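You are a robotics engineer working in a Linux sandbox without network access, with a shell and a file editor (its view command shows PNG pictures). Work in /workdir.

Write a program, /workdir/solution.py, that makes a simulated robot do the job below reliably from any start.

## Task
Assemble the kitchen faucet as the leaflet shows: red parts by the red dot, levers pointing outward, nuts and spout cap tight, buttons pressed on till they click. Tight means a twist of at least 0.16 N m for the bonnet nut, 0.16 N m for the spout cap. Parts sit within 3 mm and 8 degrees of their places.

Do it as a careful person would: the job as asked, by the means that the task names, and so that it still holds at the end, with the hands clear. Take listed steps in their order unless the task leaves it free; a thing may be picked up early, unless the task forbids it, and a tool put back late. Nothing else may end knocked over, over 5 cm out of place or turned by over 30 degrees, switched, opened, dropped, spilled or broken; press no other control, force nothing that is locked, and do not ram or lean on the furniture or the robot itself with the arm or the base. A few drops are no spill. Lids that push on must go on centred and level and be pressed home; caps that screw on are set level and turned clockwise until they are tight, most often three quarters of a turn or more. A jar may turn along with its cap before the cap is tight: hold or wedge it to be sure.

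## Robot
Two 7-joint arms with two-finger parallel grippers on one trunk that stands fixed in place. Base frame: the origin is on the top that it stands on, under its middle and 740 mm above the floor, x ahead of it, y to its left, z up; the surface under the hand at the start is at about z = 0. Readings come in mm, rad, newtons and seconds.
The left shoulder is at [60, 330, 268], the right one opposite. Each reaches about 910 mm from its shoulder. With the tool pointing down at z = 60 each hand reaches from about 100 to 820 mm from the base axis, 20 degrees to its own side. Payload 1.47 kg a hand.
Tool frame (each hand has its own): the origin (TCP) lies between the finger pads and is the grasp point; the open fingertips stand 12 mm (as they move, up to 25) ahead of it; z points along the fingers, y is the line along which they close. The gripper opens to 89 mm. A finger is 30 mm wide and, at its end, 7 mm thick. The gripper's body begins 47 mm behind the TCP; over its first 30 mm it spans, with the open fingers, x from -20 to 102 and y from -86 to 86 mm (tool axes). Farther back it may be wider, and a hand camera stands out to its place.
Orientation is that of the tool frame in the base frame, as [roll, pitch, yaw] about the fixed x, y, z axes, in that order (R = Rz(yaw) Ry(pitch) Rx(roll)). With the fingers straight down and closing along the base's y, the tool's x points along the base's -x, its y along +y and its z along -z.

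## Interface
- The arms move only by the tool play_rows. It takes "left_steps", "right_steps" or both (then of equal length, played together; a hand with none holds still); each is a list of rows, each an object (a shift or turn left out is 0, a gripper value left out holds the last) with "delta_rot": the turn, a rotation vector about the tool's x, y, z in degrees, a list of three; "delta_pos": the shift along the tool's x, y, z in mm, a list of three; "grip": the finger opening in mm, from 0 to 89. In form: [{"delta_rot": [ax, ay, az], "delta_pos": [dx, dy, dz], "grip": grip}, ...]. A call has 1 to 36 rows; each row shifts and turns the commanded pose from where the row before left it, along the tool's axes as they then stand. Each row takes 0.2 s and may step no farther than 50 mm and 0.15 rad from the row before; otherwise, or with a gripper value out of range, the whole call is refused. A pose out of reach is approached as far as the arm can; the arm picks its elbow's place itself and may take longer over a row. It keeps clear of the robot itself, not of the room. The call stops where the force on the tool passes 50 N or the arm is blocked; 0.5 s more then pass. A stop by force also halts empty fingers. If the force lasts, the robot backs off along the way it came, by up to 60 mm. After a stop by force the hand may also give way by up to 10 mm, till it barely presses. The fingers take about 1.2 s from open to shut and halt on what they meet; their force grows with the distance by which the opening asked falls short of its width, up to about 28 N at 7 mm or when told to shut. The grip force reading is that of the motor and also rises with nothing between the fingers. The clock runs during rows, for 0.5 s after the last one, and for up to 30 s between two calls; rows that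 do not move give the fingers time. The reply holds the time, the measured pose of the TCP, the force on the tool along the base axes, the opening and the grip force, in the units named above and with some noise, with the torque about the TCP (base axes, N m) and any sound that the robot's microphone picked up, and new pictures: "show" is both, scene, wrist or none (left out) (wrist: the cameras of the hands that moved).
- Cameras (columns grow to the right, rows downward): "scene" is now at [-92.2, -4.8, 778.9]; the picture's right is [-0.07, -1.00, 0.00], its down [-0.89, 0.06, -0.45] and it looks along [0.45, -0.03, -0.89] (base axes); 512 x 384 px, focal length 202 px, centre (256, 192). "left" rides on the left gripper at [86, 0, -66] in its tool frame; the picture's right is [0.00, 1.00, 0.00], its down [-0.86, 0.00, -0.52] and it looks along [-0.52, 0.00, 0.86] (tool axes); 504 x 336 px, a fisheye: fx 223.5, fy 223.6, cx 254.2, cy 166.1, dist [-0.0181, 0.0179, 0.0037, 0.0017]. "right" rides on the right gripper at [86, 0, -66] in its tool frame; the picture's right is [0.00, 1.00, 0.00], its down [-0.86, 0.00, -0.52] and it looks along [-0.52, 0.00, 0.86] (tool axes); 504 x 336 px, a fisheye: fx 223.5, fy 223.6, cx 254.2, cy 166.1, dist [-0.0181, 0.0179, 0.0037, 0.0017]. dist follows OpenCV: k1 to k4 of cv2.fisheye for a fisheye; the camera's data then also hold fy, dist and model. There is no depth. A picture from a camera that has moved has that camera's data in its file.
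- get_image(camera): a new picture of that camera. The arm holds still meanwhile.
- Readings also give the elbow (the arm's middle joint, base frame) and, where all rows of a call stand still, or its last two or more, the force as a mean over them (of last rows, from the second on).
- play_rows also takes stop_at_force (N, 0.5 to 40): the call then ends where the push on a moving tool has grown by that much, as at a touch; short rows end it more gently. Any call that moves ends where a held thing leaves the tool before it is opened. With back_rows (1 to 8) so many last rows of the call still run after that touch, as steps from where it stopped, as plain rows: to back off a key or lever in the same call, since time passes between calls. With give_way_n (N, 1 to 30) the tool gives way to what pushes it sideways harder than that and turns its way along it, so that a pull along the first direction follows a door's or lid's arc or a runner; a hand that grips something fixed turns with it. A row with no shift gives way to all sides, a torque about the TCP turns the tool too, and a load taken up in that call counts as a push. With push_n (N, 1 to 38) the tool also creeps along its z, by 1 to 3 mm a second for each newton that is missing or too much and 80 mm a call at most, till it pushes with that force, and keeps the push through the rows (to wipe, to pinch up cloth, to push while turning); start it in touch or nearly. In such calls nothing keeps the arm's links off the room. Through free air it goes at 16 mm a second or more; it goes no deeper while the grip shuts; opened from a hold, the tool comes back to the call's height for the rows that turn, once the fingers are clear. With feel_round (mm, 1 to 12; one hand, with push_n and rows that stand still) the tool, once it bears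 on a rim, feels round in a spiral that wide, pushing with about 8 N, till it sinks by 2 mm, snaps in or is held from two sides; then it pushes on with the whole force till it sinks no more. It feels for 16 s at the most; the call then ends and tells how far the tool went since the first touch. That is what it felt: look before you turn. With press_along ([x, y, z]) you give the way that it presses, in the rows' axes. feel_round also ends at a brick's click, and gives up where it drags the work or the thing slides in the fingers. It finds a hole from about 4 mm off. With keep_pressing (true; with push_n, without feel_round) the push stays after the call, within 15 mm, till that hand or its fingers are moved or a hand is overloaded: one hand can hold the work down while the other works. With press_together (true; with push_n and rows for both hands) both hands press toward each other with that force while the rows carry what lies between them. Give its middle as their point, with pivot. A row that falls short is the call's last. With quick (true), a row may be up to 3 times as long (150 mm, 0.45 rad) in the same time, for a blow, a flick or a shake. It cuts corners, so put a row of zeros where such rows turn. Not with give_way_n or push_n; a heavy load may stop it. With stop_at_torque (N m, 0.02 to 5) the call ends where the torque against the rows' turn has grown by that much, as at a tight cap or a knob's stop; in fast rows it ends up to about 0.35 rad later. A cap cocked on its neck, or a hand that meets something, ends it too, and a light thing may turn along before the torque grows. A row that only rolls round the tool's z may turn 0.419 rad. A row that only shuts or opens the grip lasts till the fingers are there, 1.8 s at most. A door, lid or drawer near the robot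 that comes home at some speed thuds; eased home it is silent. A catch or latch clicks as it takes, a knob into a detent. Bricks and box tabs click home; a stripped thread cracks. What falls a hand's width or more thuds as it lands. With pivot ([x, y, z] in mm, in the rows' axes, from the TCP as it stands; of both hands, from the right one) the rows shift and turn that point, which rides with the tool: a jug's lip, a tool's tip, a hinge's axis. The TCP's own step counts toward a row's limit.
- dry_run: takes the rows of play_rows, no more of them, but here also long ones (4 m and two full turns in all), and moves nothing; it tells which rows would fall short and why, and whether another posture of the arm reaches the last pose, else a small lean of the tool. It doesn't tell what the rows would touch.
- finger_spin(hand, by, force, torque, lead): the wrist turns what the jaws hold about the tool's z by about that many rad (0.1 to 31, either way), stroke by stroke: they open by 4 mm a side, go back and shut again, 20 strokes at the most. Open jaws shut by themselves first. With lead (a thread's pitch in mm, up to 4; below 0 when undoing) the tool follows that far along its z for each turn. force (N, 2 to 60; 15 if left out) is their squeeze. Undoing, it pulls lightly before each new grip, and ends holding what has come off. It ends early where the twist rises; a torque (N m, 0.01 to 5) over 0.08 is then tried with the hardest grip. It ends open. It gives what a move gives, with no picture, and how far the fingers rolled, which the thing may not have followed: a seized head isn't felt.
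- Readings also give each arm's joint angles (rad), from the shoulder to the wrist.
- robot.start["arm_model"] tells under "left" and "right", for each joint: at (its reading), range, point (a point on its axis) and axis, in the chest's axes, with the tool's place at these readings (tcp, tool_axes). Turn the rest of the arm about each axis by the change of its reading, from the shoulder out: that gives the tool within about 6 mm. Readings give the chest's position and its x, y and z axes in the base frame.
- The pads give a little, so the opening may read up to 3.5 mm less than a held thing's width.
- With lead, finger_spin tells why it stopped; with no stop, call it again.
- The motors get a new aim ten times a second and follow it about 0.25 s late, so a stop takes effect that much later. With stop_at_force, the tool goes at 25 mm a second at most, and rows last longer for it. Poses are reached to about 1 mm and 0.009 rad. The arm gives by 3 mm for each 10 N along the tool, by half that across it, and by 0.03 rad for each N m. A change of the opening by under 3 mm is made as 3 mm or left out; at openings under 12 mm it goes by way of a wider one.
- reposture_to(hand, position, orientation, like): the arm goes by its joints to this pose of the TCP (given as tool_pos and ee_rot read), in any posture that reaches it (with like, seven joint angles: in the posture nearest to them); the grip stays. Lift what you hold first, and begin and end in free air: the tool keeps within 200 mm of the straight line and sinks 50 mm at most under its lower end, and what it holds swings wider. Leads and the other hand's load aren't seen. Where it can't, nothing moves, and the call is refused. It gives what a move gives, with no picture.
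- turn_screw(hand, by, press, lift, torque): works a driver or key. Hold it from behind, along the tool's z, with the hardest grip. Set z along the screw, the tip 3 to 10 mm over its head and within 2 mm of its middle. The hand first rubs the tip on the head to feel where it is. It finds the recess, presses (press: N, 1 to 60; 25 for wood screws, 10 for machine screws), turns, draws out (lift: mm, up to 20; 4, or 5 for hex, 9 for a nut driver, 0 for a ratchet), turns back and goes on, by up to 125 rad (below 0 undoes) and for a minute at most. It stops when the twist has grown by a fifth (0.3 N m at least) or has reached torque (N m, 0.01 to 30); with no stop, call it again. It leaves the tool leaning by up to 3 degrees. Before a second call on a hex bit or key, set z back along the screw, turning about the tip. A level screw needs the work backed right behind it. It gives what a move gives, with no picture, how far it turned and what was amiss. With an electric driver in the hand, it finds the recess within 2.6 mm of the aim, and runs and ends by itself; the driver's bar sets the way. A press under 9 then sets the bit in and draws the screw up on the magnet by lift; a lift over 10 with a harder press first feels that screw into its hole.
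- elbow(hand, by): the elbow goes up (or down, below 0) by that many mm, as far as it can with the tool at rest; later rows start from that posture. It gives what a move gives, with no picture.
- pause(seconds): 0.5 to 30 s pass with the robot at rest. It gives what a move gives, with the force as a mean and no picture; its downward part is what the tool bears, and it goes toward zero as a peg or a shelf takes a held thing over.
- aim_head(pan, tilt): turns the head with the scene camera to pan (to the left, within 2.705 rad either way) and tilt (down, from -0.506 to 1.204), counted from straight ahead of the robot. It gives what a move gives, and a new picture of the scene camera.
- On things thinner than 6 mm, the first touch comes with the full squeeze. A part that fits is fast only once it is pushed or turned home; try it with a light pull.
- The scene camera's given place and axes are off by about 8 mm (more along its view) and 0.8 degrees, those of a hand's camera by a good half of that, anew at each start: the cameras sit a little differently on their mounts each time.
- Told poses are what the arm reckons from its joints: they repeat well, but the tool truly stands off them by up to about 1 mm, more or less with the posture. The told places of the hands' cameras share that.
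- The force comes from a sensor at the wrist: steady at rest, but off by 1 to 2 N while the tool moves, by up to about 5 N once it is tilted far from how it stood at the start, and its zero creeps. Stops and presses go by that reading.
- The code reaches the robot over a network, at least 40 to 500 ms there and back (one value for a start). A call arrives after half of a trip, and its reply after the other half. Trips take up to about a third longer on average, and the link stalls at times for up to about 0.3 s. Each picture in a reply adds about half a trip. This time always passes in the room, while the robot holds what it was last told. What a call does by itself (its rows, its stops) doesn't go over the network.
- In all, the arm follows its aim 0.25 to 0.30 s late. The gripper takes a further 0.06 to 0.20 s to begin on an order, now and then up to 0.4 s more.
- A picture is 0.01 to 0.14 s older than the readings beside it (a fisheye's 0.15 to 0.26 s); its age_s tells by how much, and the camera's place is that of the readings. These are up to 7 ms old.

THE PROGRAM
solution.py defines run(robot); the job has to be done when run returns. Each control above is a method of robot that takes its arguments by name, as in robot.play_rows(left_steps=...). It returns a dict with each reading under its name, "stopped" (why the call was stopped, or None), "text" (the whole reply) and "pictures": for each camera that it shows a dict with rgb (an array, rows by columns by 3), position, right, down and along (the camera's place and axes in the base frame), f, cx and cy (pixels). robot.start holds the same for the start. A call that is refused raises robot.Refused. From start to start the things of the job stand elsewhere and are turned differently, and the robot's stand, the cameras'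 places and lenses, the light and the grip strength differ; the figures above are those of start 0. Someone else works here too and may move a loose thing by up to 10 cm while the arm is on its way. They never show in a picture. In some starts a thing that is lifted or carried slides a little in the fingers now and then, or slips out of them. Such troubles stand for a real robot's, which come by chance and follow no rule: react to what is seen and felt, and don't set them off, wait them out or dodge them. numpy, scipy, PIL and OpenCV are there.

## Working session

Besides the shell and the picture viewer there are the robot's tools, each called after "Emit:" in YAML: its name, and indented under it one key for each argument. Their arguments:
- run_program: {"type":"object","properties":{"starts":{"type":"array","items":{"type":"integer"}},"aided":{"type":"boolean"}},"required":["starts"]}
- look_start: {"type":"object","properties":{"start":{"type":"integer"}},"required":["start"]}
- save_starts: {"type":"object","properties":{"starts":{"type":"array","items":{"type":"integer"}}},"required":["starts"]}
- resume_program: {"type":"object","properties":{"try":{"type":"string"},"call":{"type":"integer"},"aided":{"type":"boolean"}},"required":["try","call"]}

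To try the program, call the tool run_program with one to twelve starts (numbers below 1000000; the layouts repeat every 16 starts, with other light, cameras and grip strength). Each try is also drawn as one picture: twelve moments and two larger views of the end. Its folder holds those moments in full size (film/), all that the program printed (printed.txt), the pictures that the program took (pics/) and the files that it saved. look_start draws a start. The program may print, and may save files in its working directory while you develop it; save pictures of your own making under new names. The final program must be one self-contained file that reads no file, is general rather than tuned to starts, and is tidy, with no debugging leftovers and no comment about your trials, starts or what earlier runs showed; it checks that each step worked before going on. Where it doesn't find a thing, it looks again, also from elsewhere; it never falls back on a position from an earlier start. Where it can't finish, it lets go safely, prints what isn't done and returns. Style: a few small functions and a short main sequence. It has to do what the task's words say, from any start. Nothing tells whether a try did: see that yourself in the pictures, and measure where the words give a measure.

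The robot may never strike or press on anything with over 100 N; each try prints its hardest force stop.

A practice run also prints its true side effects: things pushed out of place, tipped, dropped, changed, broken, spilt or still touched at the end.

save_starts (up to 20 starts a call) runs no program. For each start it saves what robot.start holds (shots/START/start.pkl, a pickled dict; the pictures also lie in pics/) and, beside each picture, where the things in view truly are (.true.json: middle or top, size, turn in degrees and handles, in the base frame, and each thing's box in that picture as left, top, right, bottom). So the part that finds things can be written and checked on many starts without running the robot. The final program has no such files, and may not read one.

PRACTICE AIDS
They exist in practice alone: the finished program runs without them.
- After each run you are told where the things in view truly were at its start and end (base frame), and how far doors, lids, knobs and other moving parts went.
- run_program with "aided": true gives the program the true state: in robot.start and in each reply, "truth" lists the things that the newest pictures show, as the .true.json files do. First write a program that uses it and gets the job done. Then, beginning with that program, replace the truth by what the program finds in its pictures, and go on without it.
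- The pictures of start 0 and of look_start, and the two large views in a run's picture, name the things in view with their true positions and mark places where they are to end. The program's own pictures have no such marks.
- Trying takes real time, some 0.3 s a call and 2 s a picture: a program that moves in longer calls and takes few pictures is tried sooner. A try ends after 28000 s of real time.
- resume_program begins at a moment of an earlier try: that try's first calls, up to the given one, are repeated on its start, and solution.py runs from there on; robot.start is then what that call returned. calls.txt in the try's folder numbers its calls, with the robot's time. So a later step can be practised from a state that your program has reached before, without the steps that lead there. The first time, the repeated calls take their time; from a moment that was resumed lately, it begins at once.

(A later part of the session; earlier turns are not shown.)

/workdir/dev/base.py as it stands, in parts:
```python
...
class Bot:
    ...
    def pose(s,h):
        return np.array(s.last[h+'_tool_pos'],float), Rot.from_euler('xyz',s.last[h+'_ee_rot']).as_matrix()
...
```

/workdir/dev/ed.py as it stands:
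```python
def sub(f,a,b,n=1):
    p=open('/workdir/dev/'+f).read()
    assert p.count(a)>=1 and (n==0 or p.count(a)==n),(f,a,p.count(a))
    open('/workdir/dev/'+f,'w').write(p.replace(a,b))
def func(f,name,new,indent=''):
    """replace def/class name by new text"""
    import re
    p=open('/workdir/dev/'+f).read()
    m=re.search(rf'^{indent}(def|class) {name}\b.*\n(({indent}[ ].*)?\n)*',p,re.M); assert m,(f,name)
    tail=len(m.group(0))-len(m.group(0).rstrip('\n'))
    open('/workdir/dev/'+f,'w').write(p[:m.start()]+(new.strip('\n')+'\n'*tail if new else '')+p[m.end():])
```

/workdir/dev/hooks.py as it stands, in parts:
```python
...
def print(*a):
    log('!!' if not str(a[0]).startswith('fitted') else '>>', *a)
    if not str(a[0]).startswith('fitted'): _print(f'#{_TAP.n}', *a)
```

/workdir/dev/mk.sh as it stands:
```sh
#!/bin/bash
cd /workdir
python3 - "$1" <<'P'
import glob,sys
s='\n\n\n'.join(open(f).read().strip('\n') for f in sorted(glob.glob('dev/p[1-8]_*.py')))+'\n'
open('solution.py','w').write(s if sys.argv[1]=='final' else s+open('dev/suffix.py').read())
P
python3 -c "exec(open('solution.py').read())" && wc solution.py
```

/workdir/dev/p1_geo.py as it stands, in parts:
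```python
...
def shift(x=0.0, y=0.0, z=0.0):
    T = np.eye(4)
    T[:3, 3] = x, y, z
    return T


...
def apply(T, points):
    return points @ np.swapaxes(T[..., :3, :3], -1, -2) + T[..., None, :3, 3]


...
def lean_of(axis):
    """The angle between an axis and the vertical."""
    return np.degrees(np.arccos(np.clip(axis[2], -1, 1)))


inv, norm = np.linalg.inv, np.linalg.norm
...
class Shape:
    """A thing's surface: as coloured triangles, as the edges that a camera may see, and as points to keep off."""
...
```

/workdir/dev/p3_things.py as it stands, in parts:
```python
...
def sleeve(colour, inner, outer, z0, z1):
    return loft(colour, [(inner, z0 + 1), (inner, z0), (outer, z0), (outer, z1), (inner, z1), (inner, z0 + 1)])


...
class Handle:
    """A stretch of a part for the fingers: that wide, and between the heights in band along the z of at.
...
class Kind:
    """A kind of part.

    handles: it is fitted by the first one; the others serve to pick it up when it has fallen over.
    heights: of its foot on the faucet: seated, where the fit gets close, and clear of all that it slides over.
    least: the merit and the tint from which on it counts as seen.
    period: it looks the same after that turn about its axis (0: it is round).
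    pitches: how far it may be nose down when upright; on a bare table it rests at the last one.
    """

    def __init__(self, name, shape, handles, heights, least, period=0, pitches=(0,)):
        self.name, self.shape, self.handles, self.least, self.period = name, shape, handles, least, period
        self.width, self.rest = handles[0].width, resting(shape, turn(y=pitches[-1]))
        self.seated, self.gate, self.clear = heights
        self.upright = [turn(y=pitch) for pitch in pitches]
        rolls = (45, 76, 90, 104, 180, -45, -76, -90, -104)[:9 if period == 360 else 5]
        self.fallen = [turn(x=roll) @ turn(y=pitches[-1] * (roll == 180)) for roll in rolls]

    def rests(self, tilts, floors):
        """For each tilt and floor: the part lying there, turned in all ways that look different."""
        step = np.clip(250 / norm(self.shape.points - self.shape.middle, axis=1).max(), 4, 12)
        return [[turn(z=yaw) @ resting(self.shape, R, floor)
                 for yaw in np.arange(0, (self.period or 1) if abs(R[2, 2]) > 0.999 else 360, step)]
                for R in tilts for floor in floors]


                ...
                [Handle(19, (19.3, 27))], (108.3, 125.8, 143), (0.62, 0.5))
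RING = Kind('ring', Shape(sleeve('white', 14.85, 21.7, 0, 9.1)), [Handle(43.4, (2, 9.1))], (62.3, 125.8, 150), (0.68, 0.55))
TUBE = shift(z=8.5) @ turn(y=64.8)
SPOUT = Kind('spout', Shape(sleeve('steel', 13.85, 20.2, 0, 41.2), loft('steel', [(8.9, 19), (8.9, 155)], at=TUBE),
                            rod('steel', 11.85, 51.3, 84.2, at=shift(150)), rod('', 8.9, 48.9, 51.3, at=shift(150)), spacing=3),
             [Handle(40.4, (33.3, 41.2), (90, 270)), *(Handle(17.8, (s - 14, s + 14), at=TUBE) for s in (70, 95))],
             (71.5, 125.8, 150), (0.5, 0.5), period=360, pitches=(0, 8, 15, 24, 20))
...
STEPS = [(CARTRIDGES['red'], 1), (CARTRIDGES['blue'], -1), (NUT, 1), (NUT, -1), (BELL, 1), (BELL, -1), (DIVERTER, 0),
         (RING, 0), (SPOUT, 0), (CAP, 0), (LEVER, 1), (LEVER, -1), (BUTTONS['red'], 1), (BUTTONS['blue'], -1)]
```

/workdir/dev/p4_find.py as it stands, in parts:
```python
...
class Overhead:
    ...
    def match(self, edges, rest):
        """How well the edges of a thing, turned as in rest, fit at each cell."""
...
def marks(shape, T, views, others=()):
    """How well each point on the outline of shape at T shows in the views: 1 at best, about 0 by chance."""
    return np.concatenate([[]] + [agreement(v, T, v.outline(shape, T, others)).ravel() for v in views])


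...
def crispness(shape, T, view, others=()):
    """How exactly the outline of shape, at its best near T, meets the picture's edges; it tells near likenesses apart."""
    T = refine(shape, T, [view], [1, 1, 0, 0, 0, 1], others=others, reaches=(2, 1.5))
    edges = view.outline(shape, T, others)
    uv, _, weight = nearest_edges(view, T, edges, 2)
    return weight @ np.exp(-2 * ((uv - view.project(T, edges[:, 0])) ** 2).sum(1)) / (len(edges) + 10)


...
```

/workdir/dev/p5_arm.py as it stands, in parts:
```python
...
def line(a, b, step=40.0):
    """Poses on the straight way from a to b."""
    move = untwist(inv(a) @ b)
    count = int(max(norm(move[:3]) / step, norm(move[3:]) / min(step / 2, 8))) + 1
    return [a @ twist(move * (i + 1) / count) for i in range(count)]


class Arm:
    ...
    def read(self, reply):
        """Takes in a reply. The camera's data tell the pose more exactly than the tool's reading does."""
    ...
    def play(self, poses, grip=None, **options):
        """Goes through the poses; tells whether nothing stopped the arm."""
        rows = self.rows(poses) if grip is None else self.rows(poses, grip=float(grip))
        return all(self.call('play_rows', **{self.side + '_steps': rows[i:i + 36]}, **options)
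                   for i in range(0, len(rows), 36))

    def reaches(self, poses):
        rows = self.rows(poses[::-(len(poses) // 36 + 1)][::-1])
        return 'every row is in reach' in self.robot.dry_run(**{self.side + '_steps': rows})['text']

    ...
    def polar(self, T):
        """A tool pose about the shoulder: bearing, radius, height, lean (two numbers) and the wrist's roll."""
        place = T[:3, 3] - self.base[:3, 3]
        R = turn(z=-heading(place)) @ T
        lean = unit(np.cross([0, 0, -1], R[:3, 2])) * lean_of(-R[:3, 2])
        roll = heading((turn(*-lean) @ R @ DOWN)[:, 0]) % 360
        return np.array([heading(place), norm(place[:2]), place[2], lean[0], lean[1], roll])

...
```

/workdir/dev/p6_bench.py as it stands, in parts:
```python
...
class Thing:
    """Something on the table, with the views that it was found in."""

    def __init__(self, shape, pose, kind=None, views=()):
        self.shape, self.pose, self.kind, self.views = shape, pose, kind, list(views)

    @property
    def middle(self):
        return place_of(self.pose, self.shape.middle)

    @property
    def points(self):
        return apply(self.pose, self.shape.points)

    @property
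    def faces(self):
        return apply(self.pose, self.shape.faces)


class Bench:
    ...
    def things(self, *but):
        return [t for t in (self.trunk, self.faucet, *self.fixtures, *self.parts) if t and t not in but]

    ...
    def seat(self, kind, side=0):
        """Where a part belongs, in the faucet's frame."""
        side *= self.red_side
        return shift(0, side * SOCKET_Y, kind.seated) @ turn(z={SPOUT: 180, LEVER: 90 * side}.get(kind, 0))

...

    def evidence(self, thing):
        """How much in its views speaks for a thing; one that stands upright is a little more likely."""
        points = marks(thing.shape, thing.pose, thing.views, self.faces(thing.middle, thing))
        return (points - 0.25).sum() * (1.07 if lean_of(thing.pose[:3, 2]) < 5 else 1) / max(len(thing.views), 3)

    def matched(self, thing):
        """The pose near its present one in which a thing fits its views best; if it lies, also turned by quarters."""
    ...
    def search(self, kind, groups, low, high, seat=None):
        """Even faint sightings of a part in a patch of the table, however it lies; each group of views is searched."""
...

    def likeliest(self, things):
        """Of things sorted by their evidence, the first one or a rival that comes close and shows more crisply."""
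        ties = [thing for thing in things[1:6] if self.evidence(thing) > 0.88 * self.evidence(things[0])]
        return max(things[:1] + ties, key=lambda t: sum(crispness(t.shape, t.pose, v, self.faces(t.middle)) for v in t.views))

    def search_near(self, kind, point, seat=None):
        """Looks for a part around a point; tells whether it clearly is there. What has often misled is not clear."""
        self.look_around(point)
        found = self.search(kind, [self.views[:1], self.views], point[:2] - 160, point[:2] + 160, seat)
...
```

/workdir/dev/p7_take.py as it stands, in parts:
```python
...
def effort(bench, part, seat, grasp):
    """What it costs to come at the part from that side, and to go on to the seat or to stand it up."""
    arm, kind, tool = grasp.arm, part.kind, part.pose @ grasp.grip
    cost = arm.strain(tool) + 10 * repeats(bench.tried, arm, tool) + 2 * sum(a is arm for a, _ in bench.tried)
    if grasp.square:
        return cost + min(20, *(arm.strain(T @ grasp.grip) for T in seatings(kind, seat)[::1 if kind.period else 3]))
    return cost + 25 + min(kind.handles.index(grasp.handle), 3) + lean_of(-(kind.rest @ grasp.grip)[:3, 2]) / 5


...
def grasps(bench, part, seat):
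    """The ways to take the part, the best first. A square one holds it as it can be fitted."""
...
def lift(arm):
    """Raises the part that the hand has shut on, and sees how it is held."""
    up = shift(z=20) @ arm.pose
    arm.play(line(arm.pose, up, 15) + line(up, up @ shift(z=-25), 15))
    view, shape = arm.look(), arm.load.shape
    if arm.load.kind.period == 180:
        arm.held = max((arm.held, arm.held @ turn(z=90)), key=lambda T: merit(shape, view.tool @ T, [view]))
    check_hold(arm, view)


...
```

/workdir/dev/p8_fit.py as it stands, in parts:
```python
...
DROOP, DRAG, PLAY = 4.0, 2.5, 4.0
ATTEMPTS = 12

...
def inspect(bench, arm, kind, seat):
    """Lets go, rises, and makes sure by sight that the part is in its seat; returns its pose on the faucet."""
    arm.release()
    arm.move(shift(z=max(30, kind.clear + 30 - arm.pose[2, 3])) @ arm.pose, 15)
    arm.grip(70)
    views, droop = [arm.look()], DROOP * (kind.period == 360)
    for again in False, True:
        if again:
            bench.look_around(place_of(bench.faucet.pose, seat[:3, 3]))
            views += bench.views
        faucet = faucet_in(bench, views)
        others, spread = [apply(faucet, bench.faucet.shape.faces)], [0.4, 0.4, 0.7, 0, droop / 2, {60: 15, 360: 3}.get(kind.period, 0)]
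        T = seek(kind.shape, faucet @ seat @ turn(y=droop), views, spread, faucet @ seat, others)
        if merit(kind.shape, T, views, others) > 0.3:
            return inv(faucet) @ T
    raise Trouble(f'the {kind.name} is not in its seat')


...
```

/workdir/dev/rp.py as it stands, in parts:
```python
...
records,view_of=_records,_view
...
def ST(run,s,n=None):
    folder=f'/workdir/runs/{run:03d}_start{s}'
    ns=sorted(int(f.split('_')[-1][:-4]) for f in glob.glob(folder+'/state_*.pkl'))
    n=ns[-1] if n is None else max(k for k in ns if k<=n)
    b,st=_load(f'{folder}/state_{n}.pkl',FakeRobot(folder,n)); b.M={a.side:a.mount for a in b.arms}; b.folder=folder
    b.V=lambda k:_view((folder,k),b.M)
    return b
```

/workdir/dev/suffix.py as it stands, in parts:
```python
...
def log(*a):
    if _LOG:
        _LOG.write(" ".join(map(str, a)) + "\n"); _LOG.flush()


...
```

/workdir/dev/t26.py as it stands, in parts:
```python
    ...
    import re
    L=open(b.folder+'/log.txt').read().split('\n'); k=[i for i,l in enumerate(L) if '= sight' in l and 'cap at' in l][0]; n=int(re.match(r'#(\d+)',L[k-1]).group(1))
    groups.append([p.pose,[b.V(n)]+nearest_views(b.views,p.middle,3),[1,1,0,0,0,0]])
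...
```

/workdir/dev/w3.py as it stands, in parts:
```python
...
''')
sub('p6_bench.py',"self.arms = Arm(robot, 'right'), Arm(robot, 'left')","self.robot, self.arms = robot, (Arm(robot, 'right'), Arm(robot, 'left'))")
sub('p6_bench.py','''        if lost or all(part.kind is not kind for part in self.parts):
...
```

```bash
cd /workdir; dev/lg 026 2 330 | awk '/FIT red button/{f=1} f' | grep "dry " | awk 'NR<6 || NR%20==0' | head -30
```

```text
   #550 dry r plan>route>reaches: "right hand would fall short: row 1, 2 (row 1: the arm would meet the robot's body; short by 39.0 mm and 0.0 rad; another posture of the arm reaches the last pose)"
   #551 dry r plan>route>reaches: "right hand would fall short: row 1, 2, 3 (row 1: the arm would meet the robot's body; short by 35.0 mm and 0.0 rad; another posture of the arm reaches the last pose)"
   #552 dry r plan>route>reaches: "right hand would fall short: row 1, 2, 3, 4 (row 1: the arm would meet the robot's body; short by 32.0 mm and 0.0 rad; another posture of the arm reaches the last pose)"
   #553 dry r plan>route>reaches: "right hand would fall short: row 1, 2 (row 1: the arm would meet the robot's body; short by 39.0 mm and 0.0 rad; another posture of the arm reaches the last pose)"
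   #554 dry r plan>route>reaches: "right hand would fall short: row 1, 2, 3 (row 1: the arm would meet the robot's body; short by 35.0 mm and 0.0 rad; another posture of the arm reaches the last pose)"
   #569 dry r plan>route>reaches: "right hand would fall short: row 1, 2, 3 (row 1: the arm would meet the robot's body; short by 35.0 mm and 0.0 rad; another posture of the arm reaches the last pose)"
   #589 dry r plan>route>reaches: "right hand would fall short: row 1, 2 (row 1: the arm would meet the robot's body; short by 39.0 mm and 0.0 rad; another posture of the arm reaches the last pose)"
   #609 dry r plan>route>reaches: "right hand would fall short: row 1, 2, 3 (row 1: the arm would meet the robot's body; short by 66.0 mm and 0.0 rad; another posture of the arm reaches the last pose)"
   #655 dry r plan>route>reaches: "right hand would fall short: row 1, 2, 3 (row 1: the arm would meet the robot's body; short by 37.0 mm and 0.0 rad; another posture of the arm reaches the last pose)"
   #675 dry r plan>route>reaches: "right hand would fall short: row 1, 2, 3 (row 1: the arm would meet the robot's body; short by 28.0 mm and 0.0 rad; another posture of the arm reaches the last pose)"
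   #695 dry r plan>route>reaches: "right hand would fall short: row 1, 2, 3, 4 (row 1: the arm would meet the robot's body; short by 34.0 mm and 0.0 rad; another posture of the arm reaches the last pose)"
   #715 dry r plan>route>reaches: "right hand would fall short: row 1, 2, 3 (row 1: the arm would meet the robot's body; short by 38.0 mm and 0.0 rad; another posture of the arm reaches the last pose)"
   #752 dry r take>approach>reaches: "right hand would fall short: row 13 (row 13: the arm would meet the robot's body; short by 33.0 mm and 0.0 rad; no clear posture reaches the last pose from here)"
```

```bash
cd /workdir; dev/sm 026 11 "FIT spout" "FIT cap" 210 | head -70; cat dev/rp.py dev/ed.py; cat dev/t39.py
```

```text
======== FIT spout after call 384
 = obstacle lever at [217.6 -82.1 7.7] yaw -101 lean 0 truth [216.0, -83.0, 8.0] yaw -101.0 tilt 0 err [ 1.6 0.9 -0.3]
 = approach right square True handle 0 open 44 polar [ 59.2 318. 27.2 -0. 0. 214.6] part in tool [ 0. -0. 27.2] lean 0
 = sight lever at [217. -81.7 7.7] yaw -101 lean 0 truth [216.0, -83.0, 8.0] yaw -101.0 tilt 0 err [ 1. 1.3 -0.3] merit 0.79
#397 t=944 R close_on>squeeze>grip 1 p=[221.7 -56.9 27.7] yaw=94 F=[-0.5 0.1 -0.4] Tz=-0.01 g=25.7 
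 = check_hold held [-0. -0. 27.6] lean 0.0 moved [-0. -0. -0. -0. 0. -0.6] merit 0.71 lever at [217.3 -82. 53.1] yaw -102 lean 1 truth [217.0, -83.0, 53.0] yaw -102.0 tilt 0 err [0.3 1. 0.1]
 = put_down lever at [ 303.4 -470.2 7.7] yaw 120 lean 0 truth [302.0, -470.0, 8.0] yaw 120.0 tilt 0 err [ 1.4 -0.2 -0.3] foot 0.1 polar [-32.4 303.6 27.8 -0.1 -0.3 168.1]
======== FIT spout after call 404
 = search lever [ 143.4 -630.2] [ 463.4 -310.2] views 4
 104 [0.78, 1.0] lever at [ 303. -469.8 7.7] yaw 121 lean 0 truth [302.0, -470.0, 8.0] yaw 120.0 tilt 0 err [ 1. 0.2 -0.3]
 = obstacle blue button at [300.8 -24.2 6.5] yaw -0 lean 0 truth [300.0, -25.0, 6.0] yaw 59.0 tilt 0 err [0.8 0.8 0.5]
 = approach left square True handle 0 open 39 polar [-55.8 428.3 27.3 -0. 0. 250.8] part in tool [ 0. -0. 27.3] lean 0
 = sight blue button at [300.8 -24.9 6.5] yaw -0 lean 0 truth [300.0, -25.0, 6.0] yaw 59.0 tilt 0 err [0.8 0.1 0.5] merit 0.76
#426 t=1036 L close_on>squeeze>grip 1 p=[300.3 -24.7 27.9] yaw=15 F=[-0.3 -0.3 0.6] Tz=0.04 g=20.9 
 = check_hold held [ 0. 0. 27.3] lean 0.0 moved [-0.3 -0.1 -0. 0. -0. 0. ] merit 0.50 blue button at [300.7 -24.7 52. ] yaw -0 lean 0 truth [300.0, -25.0, 52.0] yaw 59.0 tilt 0 err [0.7 0.3 0. ]
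 = put_down blue button at [240. 115.5 6.8] yaw -80 lean 0 truth [239.0, 116.0, 6.0] yaw -21.0 tilt 0 err [ 1. -0.5 0.8] foot 0.3 polar [-50. 280. 27.7 0.1 -0. 165.1]
======== FIT spout after call 433
 = search blue button [ 80. -44.5] [400. 275.5] views 4
 51 [0.87, 1.0] blue button at [239.3 116.7 6.5] yaw -0 lean 0 truth [239.0, 116.0, 6.0] yaw -21.0 tilt 0 err [0.3 0.7 0.5]
 = approach right square False handle 2 open 35.8 polar [-13.6 359.7 47.9 22. -31. 142.7] part in tool [107.3 -5.4 65.4] lean 42
 = sight spout at [ 444.9 -432.9 28.1] yaw 113 lean 80 truth [443.0, -435.0, 22.0] yaw -132.0 tilt 79 err [1.9 2.1 6.1] merit 0.36
#457 t=1134 R close_on>squeeze>grip 1 p=[ 407.4 -414.5 47.2] yaw=-54 F=[-3.4 -1.6 1.1] Tz=0.1 g=16.8 
!! the spout has slipped out
======== FIT spout after call 460
 = search spout [ 283.1 -594.2] [ 603.1 -274.2] views 4
 67 [0.49, 0.99] spout at [ 450.4 -427.5 21.2] yaw 116 lean 93 truth [449.0, -428.0, 21.0] yaw 51.0 tilt 93 err [1.4 0.5 0.2]
 = approach right square False handle 2 open 35.8 polar [-11.6 367.1 42.5 -1.9 -10.4 152.7] part in tool [115.1 -7.7 42. ] lean 86
 = sight spout at [ 451.4 -429.7 21.2] yaw 116 lean 93 truth [449.0, -428.0, 21.0] yaw 51.0 tilt 93 err [ 2.4 -1.7 0.2] merit 0.45
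#479 t=1204 R close_on>squeeze>grip 1 p=[ 420.2 -407.1 42.8] yaw=-39 F=[-0.9 -0.2 -0.2] Tz=0.01 g=18.7 
 = check_hold held [114.9 -7.7 42.1] lean 85.7 moved [ 0. 0.1 0. 0. -0. -0. ] merit 0.44 spout at [ 447. -427.9 66.3] yaw 116 lean 93 truth [444.0, -427.0, 67.0] yaw 43.0 tilt 93 err [ 3. -0.9 -0.7]
 = put_down spout at [198.8 -88.5 32.7] yaw 110 lean 41 truth [197.0, -87.0, 34.0] yaw -152.0 tilt 41 err [ 1.8 -1.5 -1.3] foot -0.2 polar [ 64.8 309.5 52.5 20.2 45.3 70.2]
======== FIT spout after call 486
 = search spout [ 38.8 -248.5] [358.8 71.5] views 4
 43 [0.4, 1.0] spout at [183.7 -97.2 18.3] yaw 115 lean 96 truth [179.0, -95.0, 16.0] yaw -66.0 tilt 90 err [ 4.7 -2.2 2.3]
 = approach left square False handle 1 open 35.8 polar [-73.2 444.2 42.7 -0.4 -17.4 213.7] part in tool [72.8 -7.4 35.7] lean 99
 = sight spout at [181.2 -95.2 17.4] yaw 114 lean 89 truth [179.0, -95.0, 16.0] yaw -66.0 tilt 90 err [ 2.2 -0.2 1.4] merit 0.53
#508 t=1301 L close_on>squeeze>grip 1 p=[188.5 -91.1 41.5] yaw=-37 F=[-0.5 -0.9 1.4] Tz=0.05 g=18.7 
 = check_hold held [71.9 -7.4 36.2] lean 99.0 moved [ 0.1 0.1 0. 0. 0. -0. ] merit 0.43 spout at [181.9 -85.3 60.1] yaw 115 lean 89 truth [179.0, -85.0, 59.0] yaw -65.0 tilt 90 err [ 2.9 -0.3 1.1]
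 = put_down spout at [541.2 411.8 35.5] yaw 149 lean 47 truth [538.0, 411.0, 36.0] yaw -114.0 tilt 49 err [ 3.2 0.8 -0.5] foot -1.4 polar [ 11.6 503.4 47.7 -52.7 19. 167.9]
======== FIT spout after call 515
 = search spout [381.2 251.8] [701.2 571.8] views 4
 75 [0.52, 1.0] spout at [529. 399.3 15.3] yaw 153 lean 91 truth [527.0, 398.0, 16.0] yaw -28.0 tilt 90 err [ 2. 1.3 -0.7]
 = approach left square False handle 0 open 58.4 polar [ 2.6 525. 30.7 51.8 -32.1 242.1] part in tool [18.6 -0. 55. ] lean 30
 = sight spout at [529.4 399.5 15.7] yaw 152 lean 90 truth [527.0, 398.0, 16.0] yaw -28.0 tilt 90 err [ 2.4 1.5 -0.3] merit 0.57
#537 t=1394 L close_on>squeeze>grip 1 p=[584.2 353.6 31.4] yaw=68 F=[-0.1 0.1 0.8] Tz=0.04 g=40.1 
 = check_hold held [18.2 0. 54.8] lean 29.9 moved [-0. -0. -0.1 0.1 0. 0. ] merit 0.55 spout at [519.3 381. 47.3] yaw 152 lean 90 truth [518.0, 379.0, 48.0] yaw -32.0 tilt 90 err [ 1.3 2. -0.7]
 = put_down spout at [543.5 244.8 34.1] yaw 76 lean 18 truth [543.0, 243.0, 30.0] yaw 169.0 tilt 19 err [0.5 1.8 4.1] foot 1.6 polar [-17.7 498.5 64.3 -11.9 15.1 182.2]
======== FIT spout after call 547
 = search spout [383.5 84.8] [703.5 404.8] views 4
 139 [0.71, 1.0] spout at [550.4 240.2 22.8] yaw 81 lean 20 truth [549.0, 240.0, 24.0] yaw 169.0 tilt 20 err [ 1.4 0.2 -1.2]
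 = approach left square True handle 0 open 58.4 polar [-17.4 505.3 60.7 -19.8 2.4 187.6] part in tool [ 0. -0. 57.4] lean 0
 = sight spout at [550.7 239.6 22.2] yaw 81 lean 20 truth [549.0, 240.0, 24.0] yaw 169.0 tilt 20 err [ 1.7 -0.4 -1.8] merit 0.64
#566 t=1482 L close_on>squeeze>grip 1 p=[541.1 177. 61. ] yaw=-11 F=[-0.6 -1.1 3.3] Tz=0.02 g=40.1 
 = check_hold held [-0.6 -0. 57.9] lean 0.0 moved [ 0. 0.1 -0. -0. -0. -0. ] merit 0.78 spout at [552.6 246.9 64.8] yaw 81 lean 20 truth [552.0, 247.0, 66.0] yaw 170.0 tilt 20 err [ 0.6 -0.1 -1.2]
 = check_hold held [-0.5 0. 57.9] lean 0.1 moved [-0. -0. -0. -0. 0. -0.] merit 0.68 spout at [331.1 -50.3 192.1] yaw -180 lean 0 truth [330.0, -51.0, 194.0] yaw -89.0 tilt 1 err [ 1.1 0.7 -1.9]
 = lower True above goal [-0.3 0.1 -0.6]
 = inspect off seat [-0.3 0. -1.1 0. 3.1 -0.4] merit 0.61 spout at [327.9 -49. 108.6] yaw 180 lean 3 truth [328.0, -50.0, 111.0] yaw -90.0 tilt 3 err [-0.1 1. -2.4]
>> fitted: spout
 = swivel_spout None
"""replay helpers"""
from tools import *
def REC(run,s):
    out=[]; f=open(f'/workdir/runs/{run:03d}_start{s}/rec.pkl','rb')
    while True:
        try: e=pickle.load(f)
        except Exception: return out
        if not isinstance(e[2],str): out.append(e)
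def RV(rec,n,M):
    r=rec[n][2]; h,p=[(h,p) for h,p in r['pictures'].items() if h!='scene'][0]
    v=View({**p,'rgb':cv2.imdecode(p['rgb'],1)},M[h],r[h+'_finger_gap']); v.hand=h; v.reply=r; v.n=n; return v
def TRU(rec,n,word): return [t for t in rec[n][2].get('truth',[]) if word in t['name']]
exec(open('/workdir/dev/state.py').read())
records,view_of=_records,_view
class FakeRobot:
    def __init__(s,folder,n=0): s.start={**_records(folder)[n][2],'pictures':{}}
def ST(run,s,n=None):
    folder=f'/workdir/runs/{run:03d}_start{s}'
    ns=sorted(int(f.split('_')[-1][:-4]) for f in glob.glob(folder+'/state_*.pkl'))
    n=ns[-1] if n is None else max(k for k in ns if k<=n)
    b,st=_load(f'{folder}/state_{n}.pkl',FakeRobot(folder,n)); b.M={a.side:a.mount for a in b.arms}; b.folder=folder
    b.V=lambda k:_view((folder,k),b.M)
    return b
def sub(f,a,b,n=1):
    p=open('/workdir/dev/'+f).read()
    assert p.count(a)>=1 and (n==0 or p.count(a)==n),(f,a,p.count(a))
    open('/workdir/dev/'+f,'w').write(p.replace(a,b))
def func(f,name,new,indent=''):
    """replace def/class name by new text"""
    import re
    p=open('/workdir/dev/'+f).read()
    m=re.search(rf'^{indent}(def|class) {name}\b.*\n(({indent}[ ].*)?\n)*',p,re.M); assert m,(f,name)
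    tail=len(m.group(0))-len(m.group(0).rstrip('\n'))
    open('/workdir/dev/'+f,'w').write(p[:m.start()]+(new.strip('\n')+'\n'*tail if new else '')+p[m.end():])
from rp import *
b=ST(26,7,700); rec=records(b.folder)
for n in (617,645,670,722): print(n,rec[n][2]['right_grasp_force'],rec[n][2]['right_finger_gap'])
r2=records('/workdir/runs/024_start14')
print([(n,r[2][s+'_grasp_force'],r[2][s+'_finger_gap']) for n,r in enumerate(r2) for s in('left','right') if s+'_steps' in r[1] and r[0]=='play_rows' and r[1][s+'_steps'][0].get('grip')==0 and 24<r[2][s+'_finger_gap']<27])
print([(n,r[2][s+'_grasp_force'],r[2][s+'_finger_gap']) for n,r in enumerate(r2) for s in('left','right') if s+'_steps' in r[1] and r[0]=='play_rows' and r[1][s+'_steps'][0].get('grip')==0 and 30<r[2][s+'_finger_gap']<50][:6])
r2=records('/workdir/runs/026_start14')
print([(n,r[2][s+'_grasp_force'],r[2][s+'_finger_gap']) for n,r in enumerate(r2) for s in('left','right') if s+'_steps' in r[1] and r[0]=='play_rows' and r[1][s+'_steps'][0].get('grip',99)<r[2][s+'_finger_gap']-8 and 24<r[2][s+'_finger_gap']<50][:8])
def sharp(shape,T,v):
    e=v.outline(shape,T); uv,n,w=nearest_edges(v,T,e,2); d=norm(uv-v.project(T,e[:,0]),axis=1)
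    return (w*np.exp(-(d/0.7)**2)).mean()
ims=[]
UP,DN=LEVER.rest,resting(LEVER.shape,turn(x=180)@turn(y=-5))
print(DN.round(2), np.sort(apply(DN,LEVER.shape.points)[:,2])[[0,5,20]])
for n in range(557,750):
    r=rec[n][2]
    if not r.get('pictures') or rec[n][0]!='play_rows': continue
    v=b.V(n); T=[t for t in r.get('truth',[]) if 'lever' in t['name'] and t['centre'][2]<12]
    if not T: continue
    t=min(T,key=lambda t:norm(v.camera[:3,3]-t['centre'])); d=norm(v.camera[:3,3]-t['centre'])
    if d>260: continue
    out=[]
    for R in UP,DN:
        P=shift(*t['centre'][:2])@turn(z=t['yaw'])@R
        P=seek(LEVER.shape,P,[v],[2,2,0,0,0,2]); out+=[merit(LEVER.shape,P,[v]),sharp(LEVER.shape,P,v)]
        if d<175 and n>660: ims.append(draw(v,[(LEVER.shape,P)],size=300,text=f'{n} {t["tilt"]}'))
    print(n,round(d),'tilt',t['tilt'],np.round(out,2),'diff',np.round(np.subtract(out[:2],out[2:]),2))
grid(ims,4)
```

```bash
cd /workdir/dev; python3 - <<'E'
from ed import *
sub('p7_take.py',"""    return cost + 25 + min(kind.handles.index(grasp.handle), 3) + lean_of(-(kind.rest @ grasp.grip)[:3, 2]) / 5
""","""    lean = lean_of(-(kind.rest @ grasp.grip)[:3, 2])
    return cost + 25 + min(kind.handles.index(grasp.handle), 3) + lean / 5 + np.clip(lean - 60, 0, 30) / 2
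""")
sub('p7_take.py',"""    arm.play(line(arm.pose, up, 15) + line(up, up @ shift(z=-25), 15))
""","""    way = line(arm.pose, up, 15) + line(up, up @ shift(z=-25), 15)
    arm.play(way if arm.reaches(way) else line(arm.pose, arm.pose @ shift(z=-55), 15))
""")
E
./mk.sh; cat tools.py | head -30
cat > t40.py <<'E'
from rp import *
import time
for run,s,n,kind in [(26,11,460,SPOUT),(26,11,486,SPOUT),(26,11,515,SPOUT),(26,11,433,SPOUT)]:
    b=ST(run,s,n)
    p=[p for p in b.parts+b.unsure if p.kind is kind][0]
    rec=records(b.folder)
    # the pose as found by the following search
    T={460:(450.4,-427.5,116,93),486:(181.2,-95.2,114,89),515:(529,399.3,153,91),433:None}[n]
    print(n,len(b.parts),b.tried and len(b.tried),p.middle,lean_of(p.pose[:3,2]))
    if T:
        ks=[k for k in range(n,n+20) if rec[k][2].get('pictures') and rec[k][0]=='play_rows'][:4]
        b.views=[b.V(k) for k in ks]; b.parts=[q for q in b.parts if q.kind is not kind]
        pt=np.array([T[0],T[1],20.]); p=b.search(kind,[b.views[:1],b.views],pt[:2]-160,pt[:2]+160)[0]; b.parts.append(p)
    b.tried=[]
    t=time.time()
    for g in islice(grasps(b,p,b.faucet.pose@b.seat(kind)),6):
        print('  ',g.arm.side,'handle',kind.handles.index(g.handle),'polar',g.arm.polar(p.pose@g.grip),'lean',round(lean_of(-(kind.rest@g.grip)[:3,2])),'part',inv(g.grip)[:3,3],round(effort(b,p,np.eye(4),g),1))
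    print(time.time()-t)
E
python3 t40.py
```

```text
 1606  9738 76377 solution.py
import pickle,glob,time,sys
for f in ('p1_geo','p2_view','p3_things','p4_find','p5_arm','p6_bench','p7_take','p8_fit'): exec(open(f'/workdir/dev/{f}.py').read())
np.set_printoptions(precision=2,suppress=True,linewidth=200)
def mount(x): return twist(np.r_[x[:3],np.degrees(np.array(x[3:])/100)])
M0=pickle.load(open('/workdir/dev/M0.pkl','rb'))
def LV(f,M=M0):
    r=pickle.load(open(f if f[0]=='/' else f'/workdir/runs/{f}.pkl','rb')); h,p=list(r['pictures'].items())[0]
    v=View(p,M[h],r.get(h+'_finger_gap',89)); v.hand=h; v.reply=r; return v
def draw(v,items,size=360,zoom=None,centre=None,text='',others=()):
    pts=[v.project(T,v.outline(s,T,others)[:,0]) for s,T in items]
    allp=np.concatenate(pts) if pts else np.zeros((0,2))
    if centre is None: centre=(allp.min(0)+allp.max(0))/2 if len(allp) else np.array([252,168])
    if zoom is None: zoom=min(8,np.min(size/(np.ptp(allp,axis=0)+16))) if len(allp) else 1
    w,h=(size,size) if np.isscalar(size) else size
    A=np.array([[-zoom,0,w/2+zoom*centre[0]],[0,-zoom,h/2+zoom*centre[1]]])
    im=cv2.warpAffine(np.ascontiguousarray(v.picture['rgb']),A,(w,h),flags=cv2.INTER_CUBIC)
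    for u in allp@A[:,:2].T+A[:,2]: cv2.circle(im,(int(u[0]*16),int(u[1]*16)),12,(0,255,0),-1,cv2.LINE_AA,4)
    cv2.putText(im,text,(3,14),0,0.45,(255,255,0),1)
    return im
def grid(ims,cols,out='/workdir/dev/m.png'):
    ims=list(ims)
    while len(ims)%cols: ims.append(ims[0]*0)
    cv2.imwrite(out,np.vstack([np.hstack(ims[i:i+cols]) for i in range(0,len(ims),cols)])[...,::-1])
def dimfit(make,d0,groups,sig=1.5,reaches=(3,2,1.5,1.2),cams=None):
    """make(d)->list of lofts; groups: list of [T,views,spread]; cams: dict hand->mount to be refined"""
    keys=list(d0); d=dict(d0); keys=[k for k in keys if not k.startswith('_')]
    for reach in reaches:
        S=Shape(*make(d)); rows=[]
        dS=[]
        for k in keys:
460 5 [] [ 443.09 -434.21   51.1 ] 79.55449750796338
   right handle 2 polar [-12.69 366.68  43.81  11.56 -17.12 152.44] lean 74 part [111.78  -7.43  45.95] 51.2
   right handle 2 polar [-12.06 372.41  43.45  -6.4  -19.36 152.84] lean 88 part [100.17  -7.69  60.24] 60.9
   right handle 2 polar [-11.64 367.15  42.46  -1.91 -10.44 152.69] lean 89 part [115.12  -7.69  41.99] 60.5
   right handle 2 polar [-12.36 376.02  46.41   2.69  -1.51 153.68] lean 90 part [110.62  -7.69  25.3 ] 60.4
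   right handle 2 polar [-11.78 382.99  45.92 -10.7    5.25 153.08] lean 105 part [106.12  -7.43  23.31] 64.3
   right handle 2 polar [-11.56 380.26  46.03 -15.17  -3.73 153.91] lean 104 part [103.47  -7.43  42.03] 64.4
7.158283710479736
486 5 [] [198.83 -88.51  32.68] 40.684142366489255
   right handle 2 polar [ 66.36 254.44  37.15 -43.23 -20.89  65.28] lean 62 part [69.98 -6.66 72.94] 54.1
   right handle 1 polar [ 62.21 249.1   39.58 -41.6  -23.96  69.43] lean 62 part [52.83 -6.66 64.44] 54.7
   right handle 1 polar [ 62.99 256.14  41.71 -28.26 -13.49  74.24] lean 74 part [68.5  -7.43 53.56] 59.1
   left handle 1 polar [-75.2  454.72  39.58  46.85 -10.51 206.84] lean 62 part [52.83 -6.66 64.44] 57.6
   left handle 2 polar [-76.56 438.94  37.15  47.08  -9.4  208.2 ] lean 62 part [69.98 -6.66 72.94] 57.2
   right handle 2 polar [ 67.29 261.53  39.8  -19.61 -14.88  71.76] lean 74 part [96.78 -7.43 43.95] 61.1
4.304113864898682
515 5 [] [541.18 411.82  35.53] 47.03051897369127
   left handle 0 polar [  2.45 527.17  30.52  51.9  -31.78 241.57] lean 36 part [18.63 -0.   54.99] 38.7
   left handle 0 polar [  2.63 527.99  34.04  42.98 -27.22 241.08] lean 44 part [23.94  0.   51.66] 39.3
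   left handle 0 polar [  2.55 527.52  34.36  34.23 -22.38 240.89] lean 53 part [33.04  0.   47.55] 40.1
   left handle 1 polar [  6.02 480.81  34.49  43.84  -8.63 172.79] lean 45 part [73.62 -5.44 30.74] 39.5
   left handle 2 polar [  7.26 449.18  37.45  26.83 -17.68 168.5 ] lean 60 part [99.45 -6.66 47.78] 42.1
   left handle 0 polar [  2.55 527.52  34.36  34.23 -22.38  60.89] lean 53 part [-33.04   0.    47.55] 41.4
0.6660702228546143
433 5 [] [ 446.32 -432.72   28.46] 79.74391347251157
   right handle 2 polar [-13.55 359.71  47.88  22.04 -31.04 142.69] lean 46 part [107.31  -5.44  65.35] 40.5
   right handle 2 polar [-13.93 361.46  49.31  28.53 -22.25 146.34] lean 45 part [114.18  -5.44  47.35] 39.7
   right handle 2 polar [-14.94 360.74  46.77  41.23 -29.91 144.99] lean 30 part [110.96  -3.85  50.55] 38.3
   right handle 2 polar [-14.69 361.97  45.15  34.01 -39.08 139.97] lean 33 part [100.89  -3.85  66.5 ] 39.6
   right handle 2 polar [-13.27 364.05  51.98  15.87 -14.53 147.85] lean 60 part [114.45  -6.66  45.78] 41.2
   right handle 2 polar [-14.98 362.18  46.29  47.35 -20.19 149.8 ] lean 30 part [116.62  -3.85  29.96] 38.3
3.1093921661376953
```

```bash
cd /workdir/dev; sed -i 's/^ATTEMPTS = 12/ATTEMPTS = 16/' p8_fit.py; ./mk.sh
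cat > t41.py <<'E'
from rp import *
import time,re
for run,s in [(26,7),(26,14),(26,11),(26,1),(26,10),(26,2)]:
    folder=f'/workdir/runs/{run:03d}_start{s}'; L=open(folder+'/log.txt').read().split('\n'); rec=records(folder)
    for i,l in enumerate(L):
        m=re.match(r'  = search \[.*?\] (.*?) \[(.*?)\] \[(.*?)\] views (\d+)',l)
        if not m or int(m[4])>6: continue
        kind=[k for k,_ in STEPS if k.name==m[1]][0]; lo,hi=(np.array(m[j].split(),float) for j in (2,3))
        ks=[int(re.match(r'#(\d+)',x)[1]) for x in L[:i] if x.startswith('#') and 'look_around' in x and '>look ' in x][-int(m[4]):]
        b=ST(run,s,ks[0]); b.views=[b.V(k) for k in ks]; pt=(lo+hi)/2
        b.parts=[q for q in b.parts if not(q.kind is kind and norm(q.middle[:2]-pt)<3)]
        f=b.search(kind,[b.views[:1],b.views],lo,hi,b.faucet.pose@b.seat(*b.todo[0]) if b.todo[0][0] is kind else None)
        if not f: print(s,ks[0],kind.name,'nothing'); continue
        c=b.likeliest(f); T=[t for t in rec[ks[-1]][2].get('truth',[])+rec[ks[0]][2].get('truth',[]) if kind.name.split()[-1] in t['name']]
        t=min(T,key=lambda t:norm(c.middle-t['centre'])) if T else {'centre':np.zeros(3),'tilt':None}
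        print(s,ks[0],kind.name,'first lean',round(lean_of(f[0].pose[:3,2])),'chosen',f.index(c),round(lean_of(c.pose[:3,2])),'truth',t['tilt'],'err',c.middle-t['centre'],flush=True)
E
timeout 570 python3 t41.py
```

```text
 1606  9738 76377 solution.py
7 197 nut first lean 0 chosen 0 0 truth 0 err [-0.81 -0.32 -0.43]
7 382 ring first lean 0 chosen 2 179 truth 0 err [-0.45 -0.32 -0.18]
7 434 cap first lean 0 chosen 0 0 truth 0 err [-0.22 -0.37 -0.04]
7 466 lever first lean 0 chosen 0 0 truth 0 err [-0.73  0.32 -0.33]
7 574 lever first lean 0 chosen 0 0 truth 0 err [-0.34 -0.62 -0.33]
7 626 lever first lean 0 chosen 0 0 truth 0 err [-0.45 -1.04 -0.33]
7 651 lever first lean 0 chosen 0 0 truth 0 err [-0.96 -1.01 -0.33]
7 680 lever first lean 175 chosen 0 175 truth 175 err [-0.48 -0.72 -0.33]
7 706 lever first lean 0 chosen 0 0 truth 0 err [-0.97 -0.76 -0.33]
7 731 lever first lean 0 chosen 0 0 truth 0 err [-1.77 -0.54 -0.33]
```

```bash
cd /workdir/dev; python3 - <<'E'
from ed import *
sub('p3_things.py',"""    pitches: how far it may be nose down when upright; on a bare table it rests at the last one.
""","""    pitches: how far it may be nose down when upright; on a bare table it rests at the last one.
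    reversible: it fits either way up.
""")
sub('p3_things.py',"least, period=0, pitches=(0,)):","least, period=0, pitches=(0,), reversible=False):")
sub('p3_things.py',"[:9 if period == 360 else 5]","[:9 if period == 360 else 4 if reversible else 5]")
sub('p3_things.py',"""RING = Kind('ring', Shape(sleeve('white', 14.85, 21.7, 0, 9.1)), [Handle(43.4, (2, 9.1))], (62.3, 125.8, 150), (0.68, 0.55))""",
"""RING = Kind('ring', Shape(sleeve('white', 14.85, 21.7, 0, 9.1)), [Handle(43.4, (2, 9.1))],
            (62.3, 125.8, 150), (0.68, 0.55), reversible=True)""")
sub('p6_bench.py',"""    @property
    def faces(self):
        return apply(self.pose, self.shape.faces)
""","""    @property
    def faces(self):
        return apply(self.pose, self.shape.faces)

    @property
    def odds(self):
        \"\"\"A thing that stands upright is a little more likely than one that does not.\"\"\"
        return 1.07 if lean_of(self.pose[:3, 2]) < 5 else 1
""")
func('p6_bench.py','evidence','''
    def evidence(self, thing):
        """How much in its views speaks for a thing."""
        points = marks(thing.shape, thing.pose, thing.views, self.faces(thing.middle, thing))
        return (points - 0.25).sum() * thing.odds / max(len(thing.views), 3)
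''','    ')
func('p6_bench.py','likeliest','''
    def likeliest(self, things):
        """Of things sorted by their evidence, the first one or a rival that comes close and shows more crisply."""
        def crisp(thing):
            return thing.odds * sum(crispness(thing.shape, thing.pose, view, self.faces(thing.middle)) for view in thing.views)

        return max(things[:1] + [t for t in things[1:6] if self.evidence(t) > 0.88 * self.evidence(things[0])], key=crisp)
''','    ')
E
./mk.sh; sed -i 's/for run,s in \[(26,7),(26,14),(26,11),(26,1),(26,10),(26,2)\]:/for run,s in [(26,int(a)) for a in sys.argv[1:]]:/' t41.py
(OMP_NUM_THREADS=1 python3 t41.py 14 11 > o1.txt 2>&1 &) ; (OMP_NUM_THREADS=1 python3 t41.py 1 10 2 7 > o2.txt 2>&1 &); sleep 560; cat o1.txt o2.txt
```

```text
 1615  9762 76628 solution.py
14 137 nut first lean 0 chosen 1 0 truth 0 err [ 0.64  1.11 -0.43]
14 163 nut first lean 0 chosen 0 0 truth 0 err [ 1.06  0.27 -0.43]
14 381 lever first lean 177 chosen 2 0 truth 0 err [-0.24  0.33 -0.33]
14 411 lever first lean 87 chosen 0 87 truth 90 err [-0.13 -0.26 -0.67]
14 538 lever first lean 95 chosen 2 91 truth 90 err [-0.23  0.39 -0.47]
14 564 lever first lean 92 chosen 2 90 truth 90 err [-0.44  0.38 -0.71]
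14 593 lever first lean 0 chosen 0 0 truth 0 err [-0.29  0.35 -0.33]
14 642 red button first lean 0 chosen 0 0 truth 0 err [0.84 0.15 0.47]
14 701 blue button first lean 0 chosen 0 0 truth 0 err [0.63 0.5  0.48]
Traceback (most recent call last):
  File "/workdir/dev/t41.py", line 10, in <module>
    b=ST(run,s,ks[0]); b.views=[b.V(k) for k in ks]; pt=(lo+hi)/2
  File "/workdir/dev/rp.py", line 20, in ST
    n=ns[-1] if n is None else max(k for k in ns if k<=n)
                               ~~~^^^^^^^^^^^^^^^^^^^^^^^
ValueError: max() iterable argument is empty
1 274 bell first lean 0 chosen 0 0 truth 0 err [-0.46 -0.63 -0.05]
1 535 red button first lean 0 chosen 0 0 truth 0 err [ 0.07 -0.72  0.47]
10 296 diverter first lean 0 chosen 0 0 truth 0 err [ 0.74 -0.2  -0.5 ]
10 340 ring first lean 0 chosen 0 0 truth 0 err [ 0.36  0.91 -0.45]
10 552 red button first lean 0 chosen 0 0 truth 0 err [-0.45  0.03  0.47]
10 602 blue button first lean 0 chosen 0 0 truth 0 err [-0.02  0.36  0.48]
2 341 blue button first lean 0 chosen 0 0 truth 0 err [-0.64  1.02  0.48]
2 372 cap first lean 0 chosen 0 0 truth 0 err [-0.12 -0.22 -0.04]
2 509 lever first lean 0 chosen 0 0 truth 0 err [ 0.51 -0.24 -0.33]
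2 635 red button first lean 0 chosen 0 0 truth 0 err [-0.67  0.18  0.47]
2 739 red button first lean 0 chosen 1 0 truth 0 err [-0.23 -0.34  0.47]
2 788 red button first lean 0 chosen 0 0 truth 0 err [-0.64  0.15  0.47]
7 197 nut first lean 0 chosen 0 0 truth 0 err [-0.81 -0.32 -0.43]
7 382 ring first lean 0 chosen 0 0 truth 0 err [-0.49 -0.27 -0.45]
7 434 cap first lean 0 chosen 0 0 truth 0 err [-0.22 -0.37 -0.04]
7 466 lever first lean 0 chosen 0 0 truth 0 err [-0.73  0.32 -0.33]
7 574 lever first lean 0 chosen 0 0 truth 0 err [-0.34 -0.62 -0.33]
7 626 lever first lean 0 chosen 0 0 truth 0 err [-0.45 -1.04 -0.33]
```

```bash
cd /workdir/dev; cat o1.txt o2.txt | tail -20; pgrep -af t41; grep -n "reversible\|odds\|^ATTEMPTS" p*.py; ls ../runs | tail -8
```

```text
10 340 ring first lean 0 chosen 0 0 truth 0 err [ 0.36  0.91 -0.45]
10 552 red button first lean 0 chosen 0 0 truth 0 err [-0.45  0.03  0.47]
10 602 blue button first lean 0 chosen 0 0 truth 0 err [-0.02  0.36  0.48]
2 341 blue button first lean 0 chosen 0 0 truth 0 err [-0.64  1.02  0.48]
2 372 cap first lean 0 chosen 0 0 truth 0 err [-0.12 -0.22 -0.04]
2 509 lever first lean 0 chosen 0 0 truth 0 err [ 0.51 -0.24 -0.33]
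2 635 red button first lean 0 chosen 0 0 truth 0 err [-0.67  0.18  0.47]
2 739 red button first lean 0 chosen 1 0 truth 0 err [-0.23 -0.34  0.47]
2 788 red button first lean 0 chosen 0 0 truth 0 err [-0.64  0.15  0.47]
7 197 nut first lean 0 chosen 0 0 truth 0 err [-0.81 -0.32 -0.43]
7 382 ring first lean 0 chosen 0 0 truth 0 err [-0.49 -0.27 -0.45]
7 434 cap first lean 0 chosen 0 0 truth 0 err [-0.22 -0.37 -0.04]
7 466 lever first lean 0 chosen 0 0 truth 0 err [-0.73  0.32 -0.33]
7 574 lever first lean 0 chosen 0 0 truth 0 err [-0.34 -0.62 -0.33]
7 626 lever first lean 0 chosen 0 0 truth 0 err [-0.45 -1.04 -0.33]
7 651 lever first lean 178 chosen 2 0 truth 0 err [-0.96 -1.01 -0.33]
7 680 lever first lean 174 chosen 0 174 truth 175 err [-0.47 -0.8  -0.24]
7 706 lever first lean 0 chosen 0 0 truth 0 err [-0.97 -0.76 -0.33]
7 731 lever first lean 0 chosen 0 0 truth 0 err [-1.77 -0.54 -0.33]
7 757 lever first lean 0 chosen 0 0 truth 0 err [-0.96 -0.56 -0.33]
p3_things.py:76:    reversible: it fits either way up.
p3_things.py:79:    def __init__(self, name, shape, handles, heights, least, period=0, pitches=(0,), reversible=False):
p3_things.py:84:        rolls = (45, 76, 90, 104, 180, -45, -76, -90, -104)[:9 if period == 360 else 4 if reversible else 5]
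p3_things.py:109:            (62.3, 125.8, 150), (0.68, 0.55), reversible=True)
p6_bench.py:27:    def odds(self):
p6_bench.py:147:        return (points - 0.25).sum() * thing.odds / max(len(thing.views), 3)
p6_bench.py:244:            return thing.odds * sum(crispness(thing.shape, thing.pose, view, self.faces(thing.middle)) for view in thing.views)
p8_fit.py:6:ATTEMPTS = 16
024_start14
025_start0
026_start1
026_start10
026_start11
026_start14
026_start2
026_start7
```

```bash
cd /workdir; dev/mk.sh final; grep -n "open(\|import " solution.py
```

```text
 1509  9250 72105 solution.py
2:from collections import namedtuple
3:from copy import copy
4:from functools import lru_cache
5:from heapq import heappop, heappush
6:from itertools import islice, product
8:import cv2
9:import numpy as np
10:from scipy.optimize import least_squares
11:from scipy.spatial import cKDTree
12:from scipy.spatial.transform import Rotation
```

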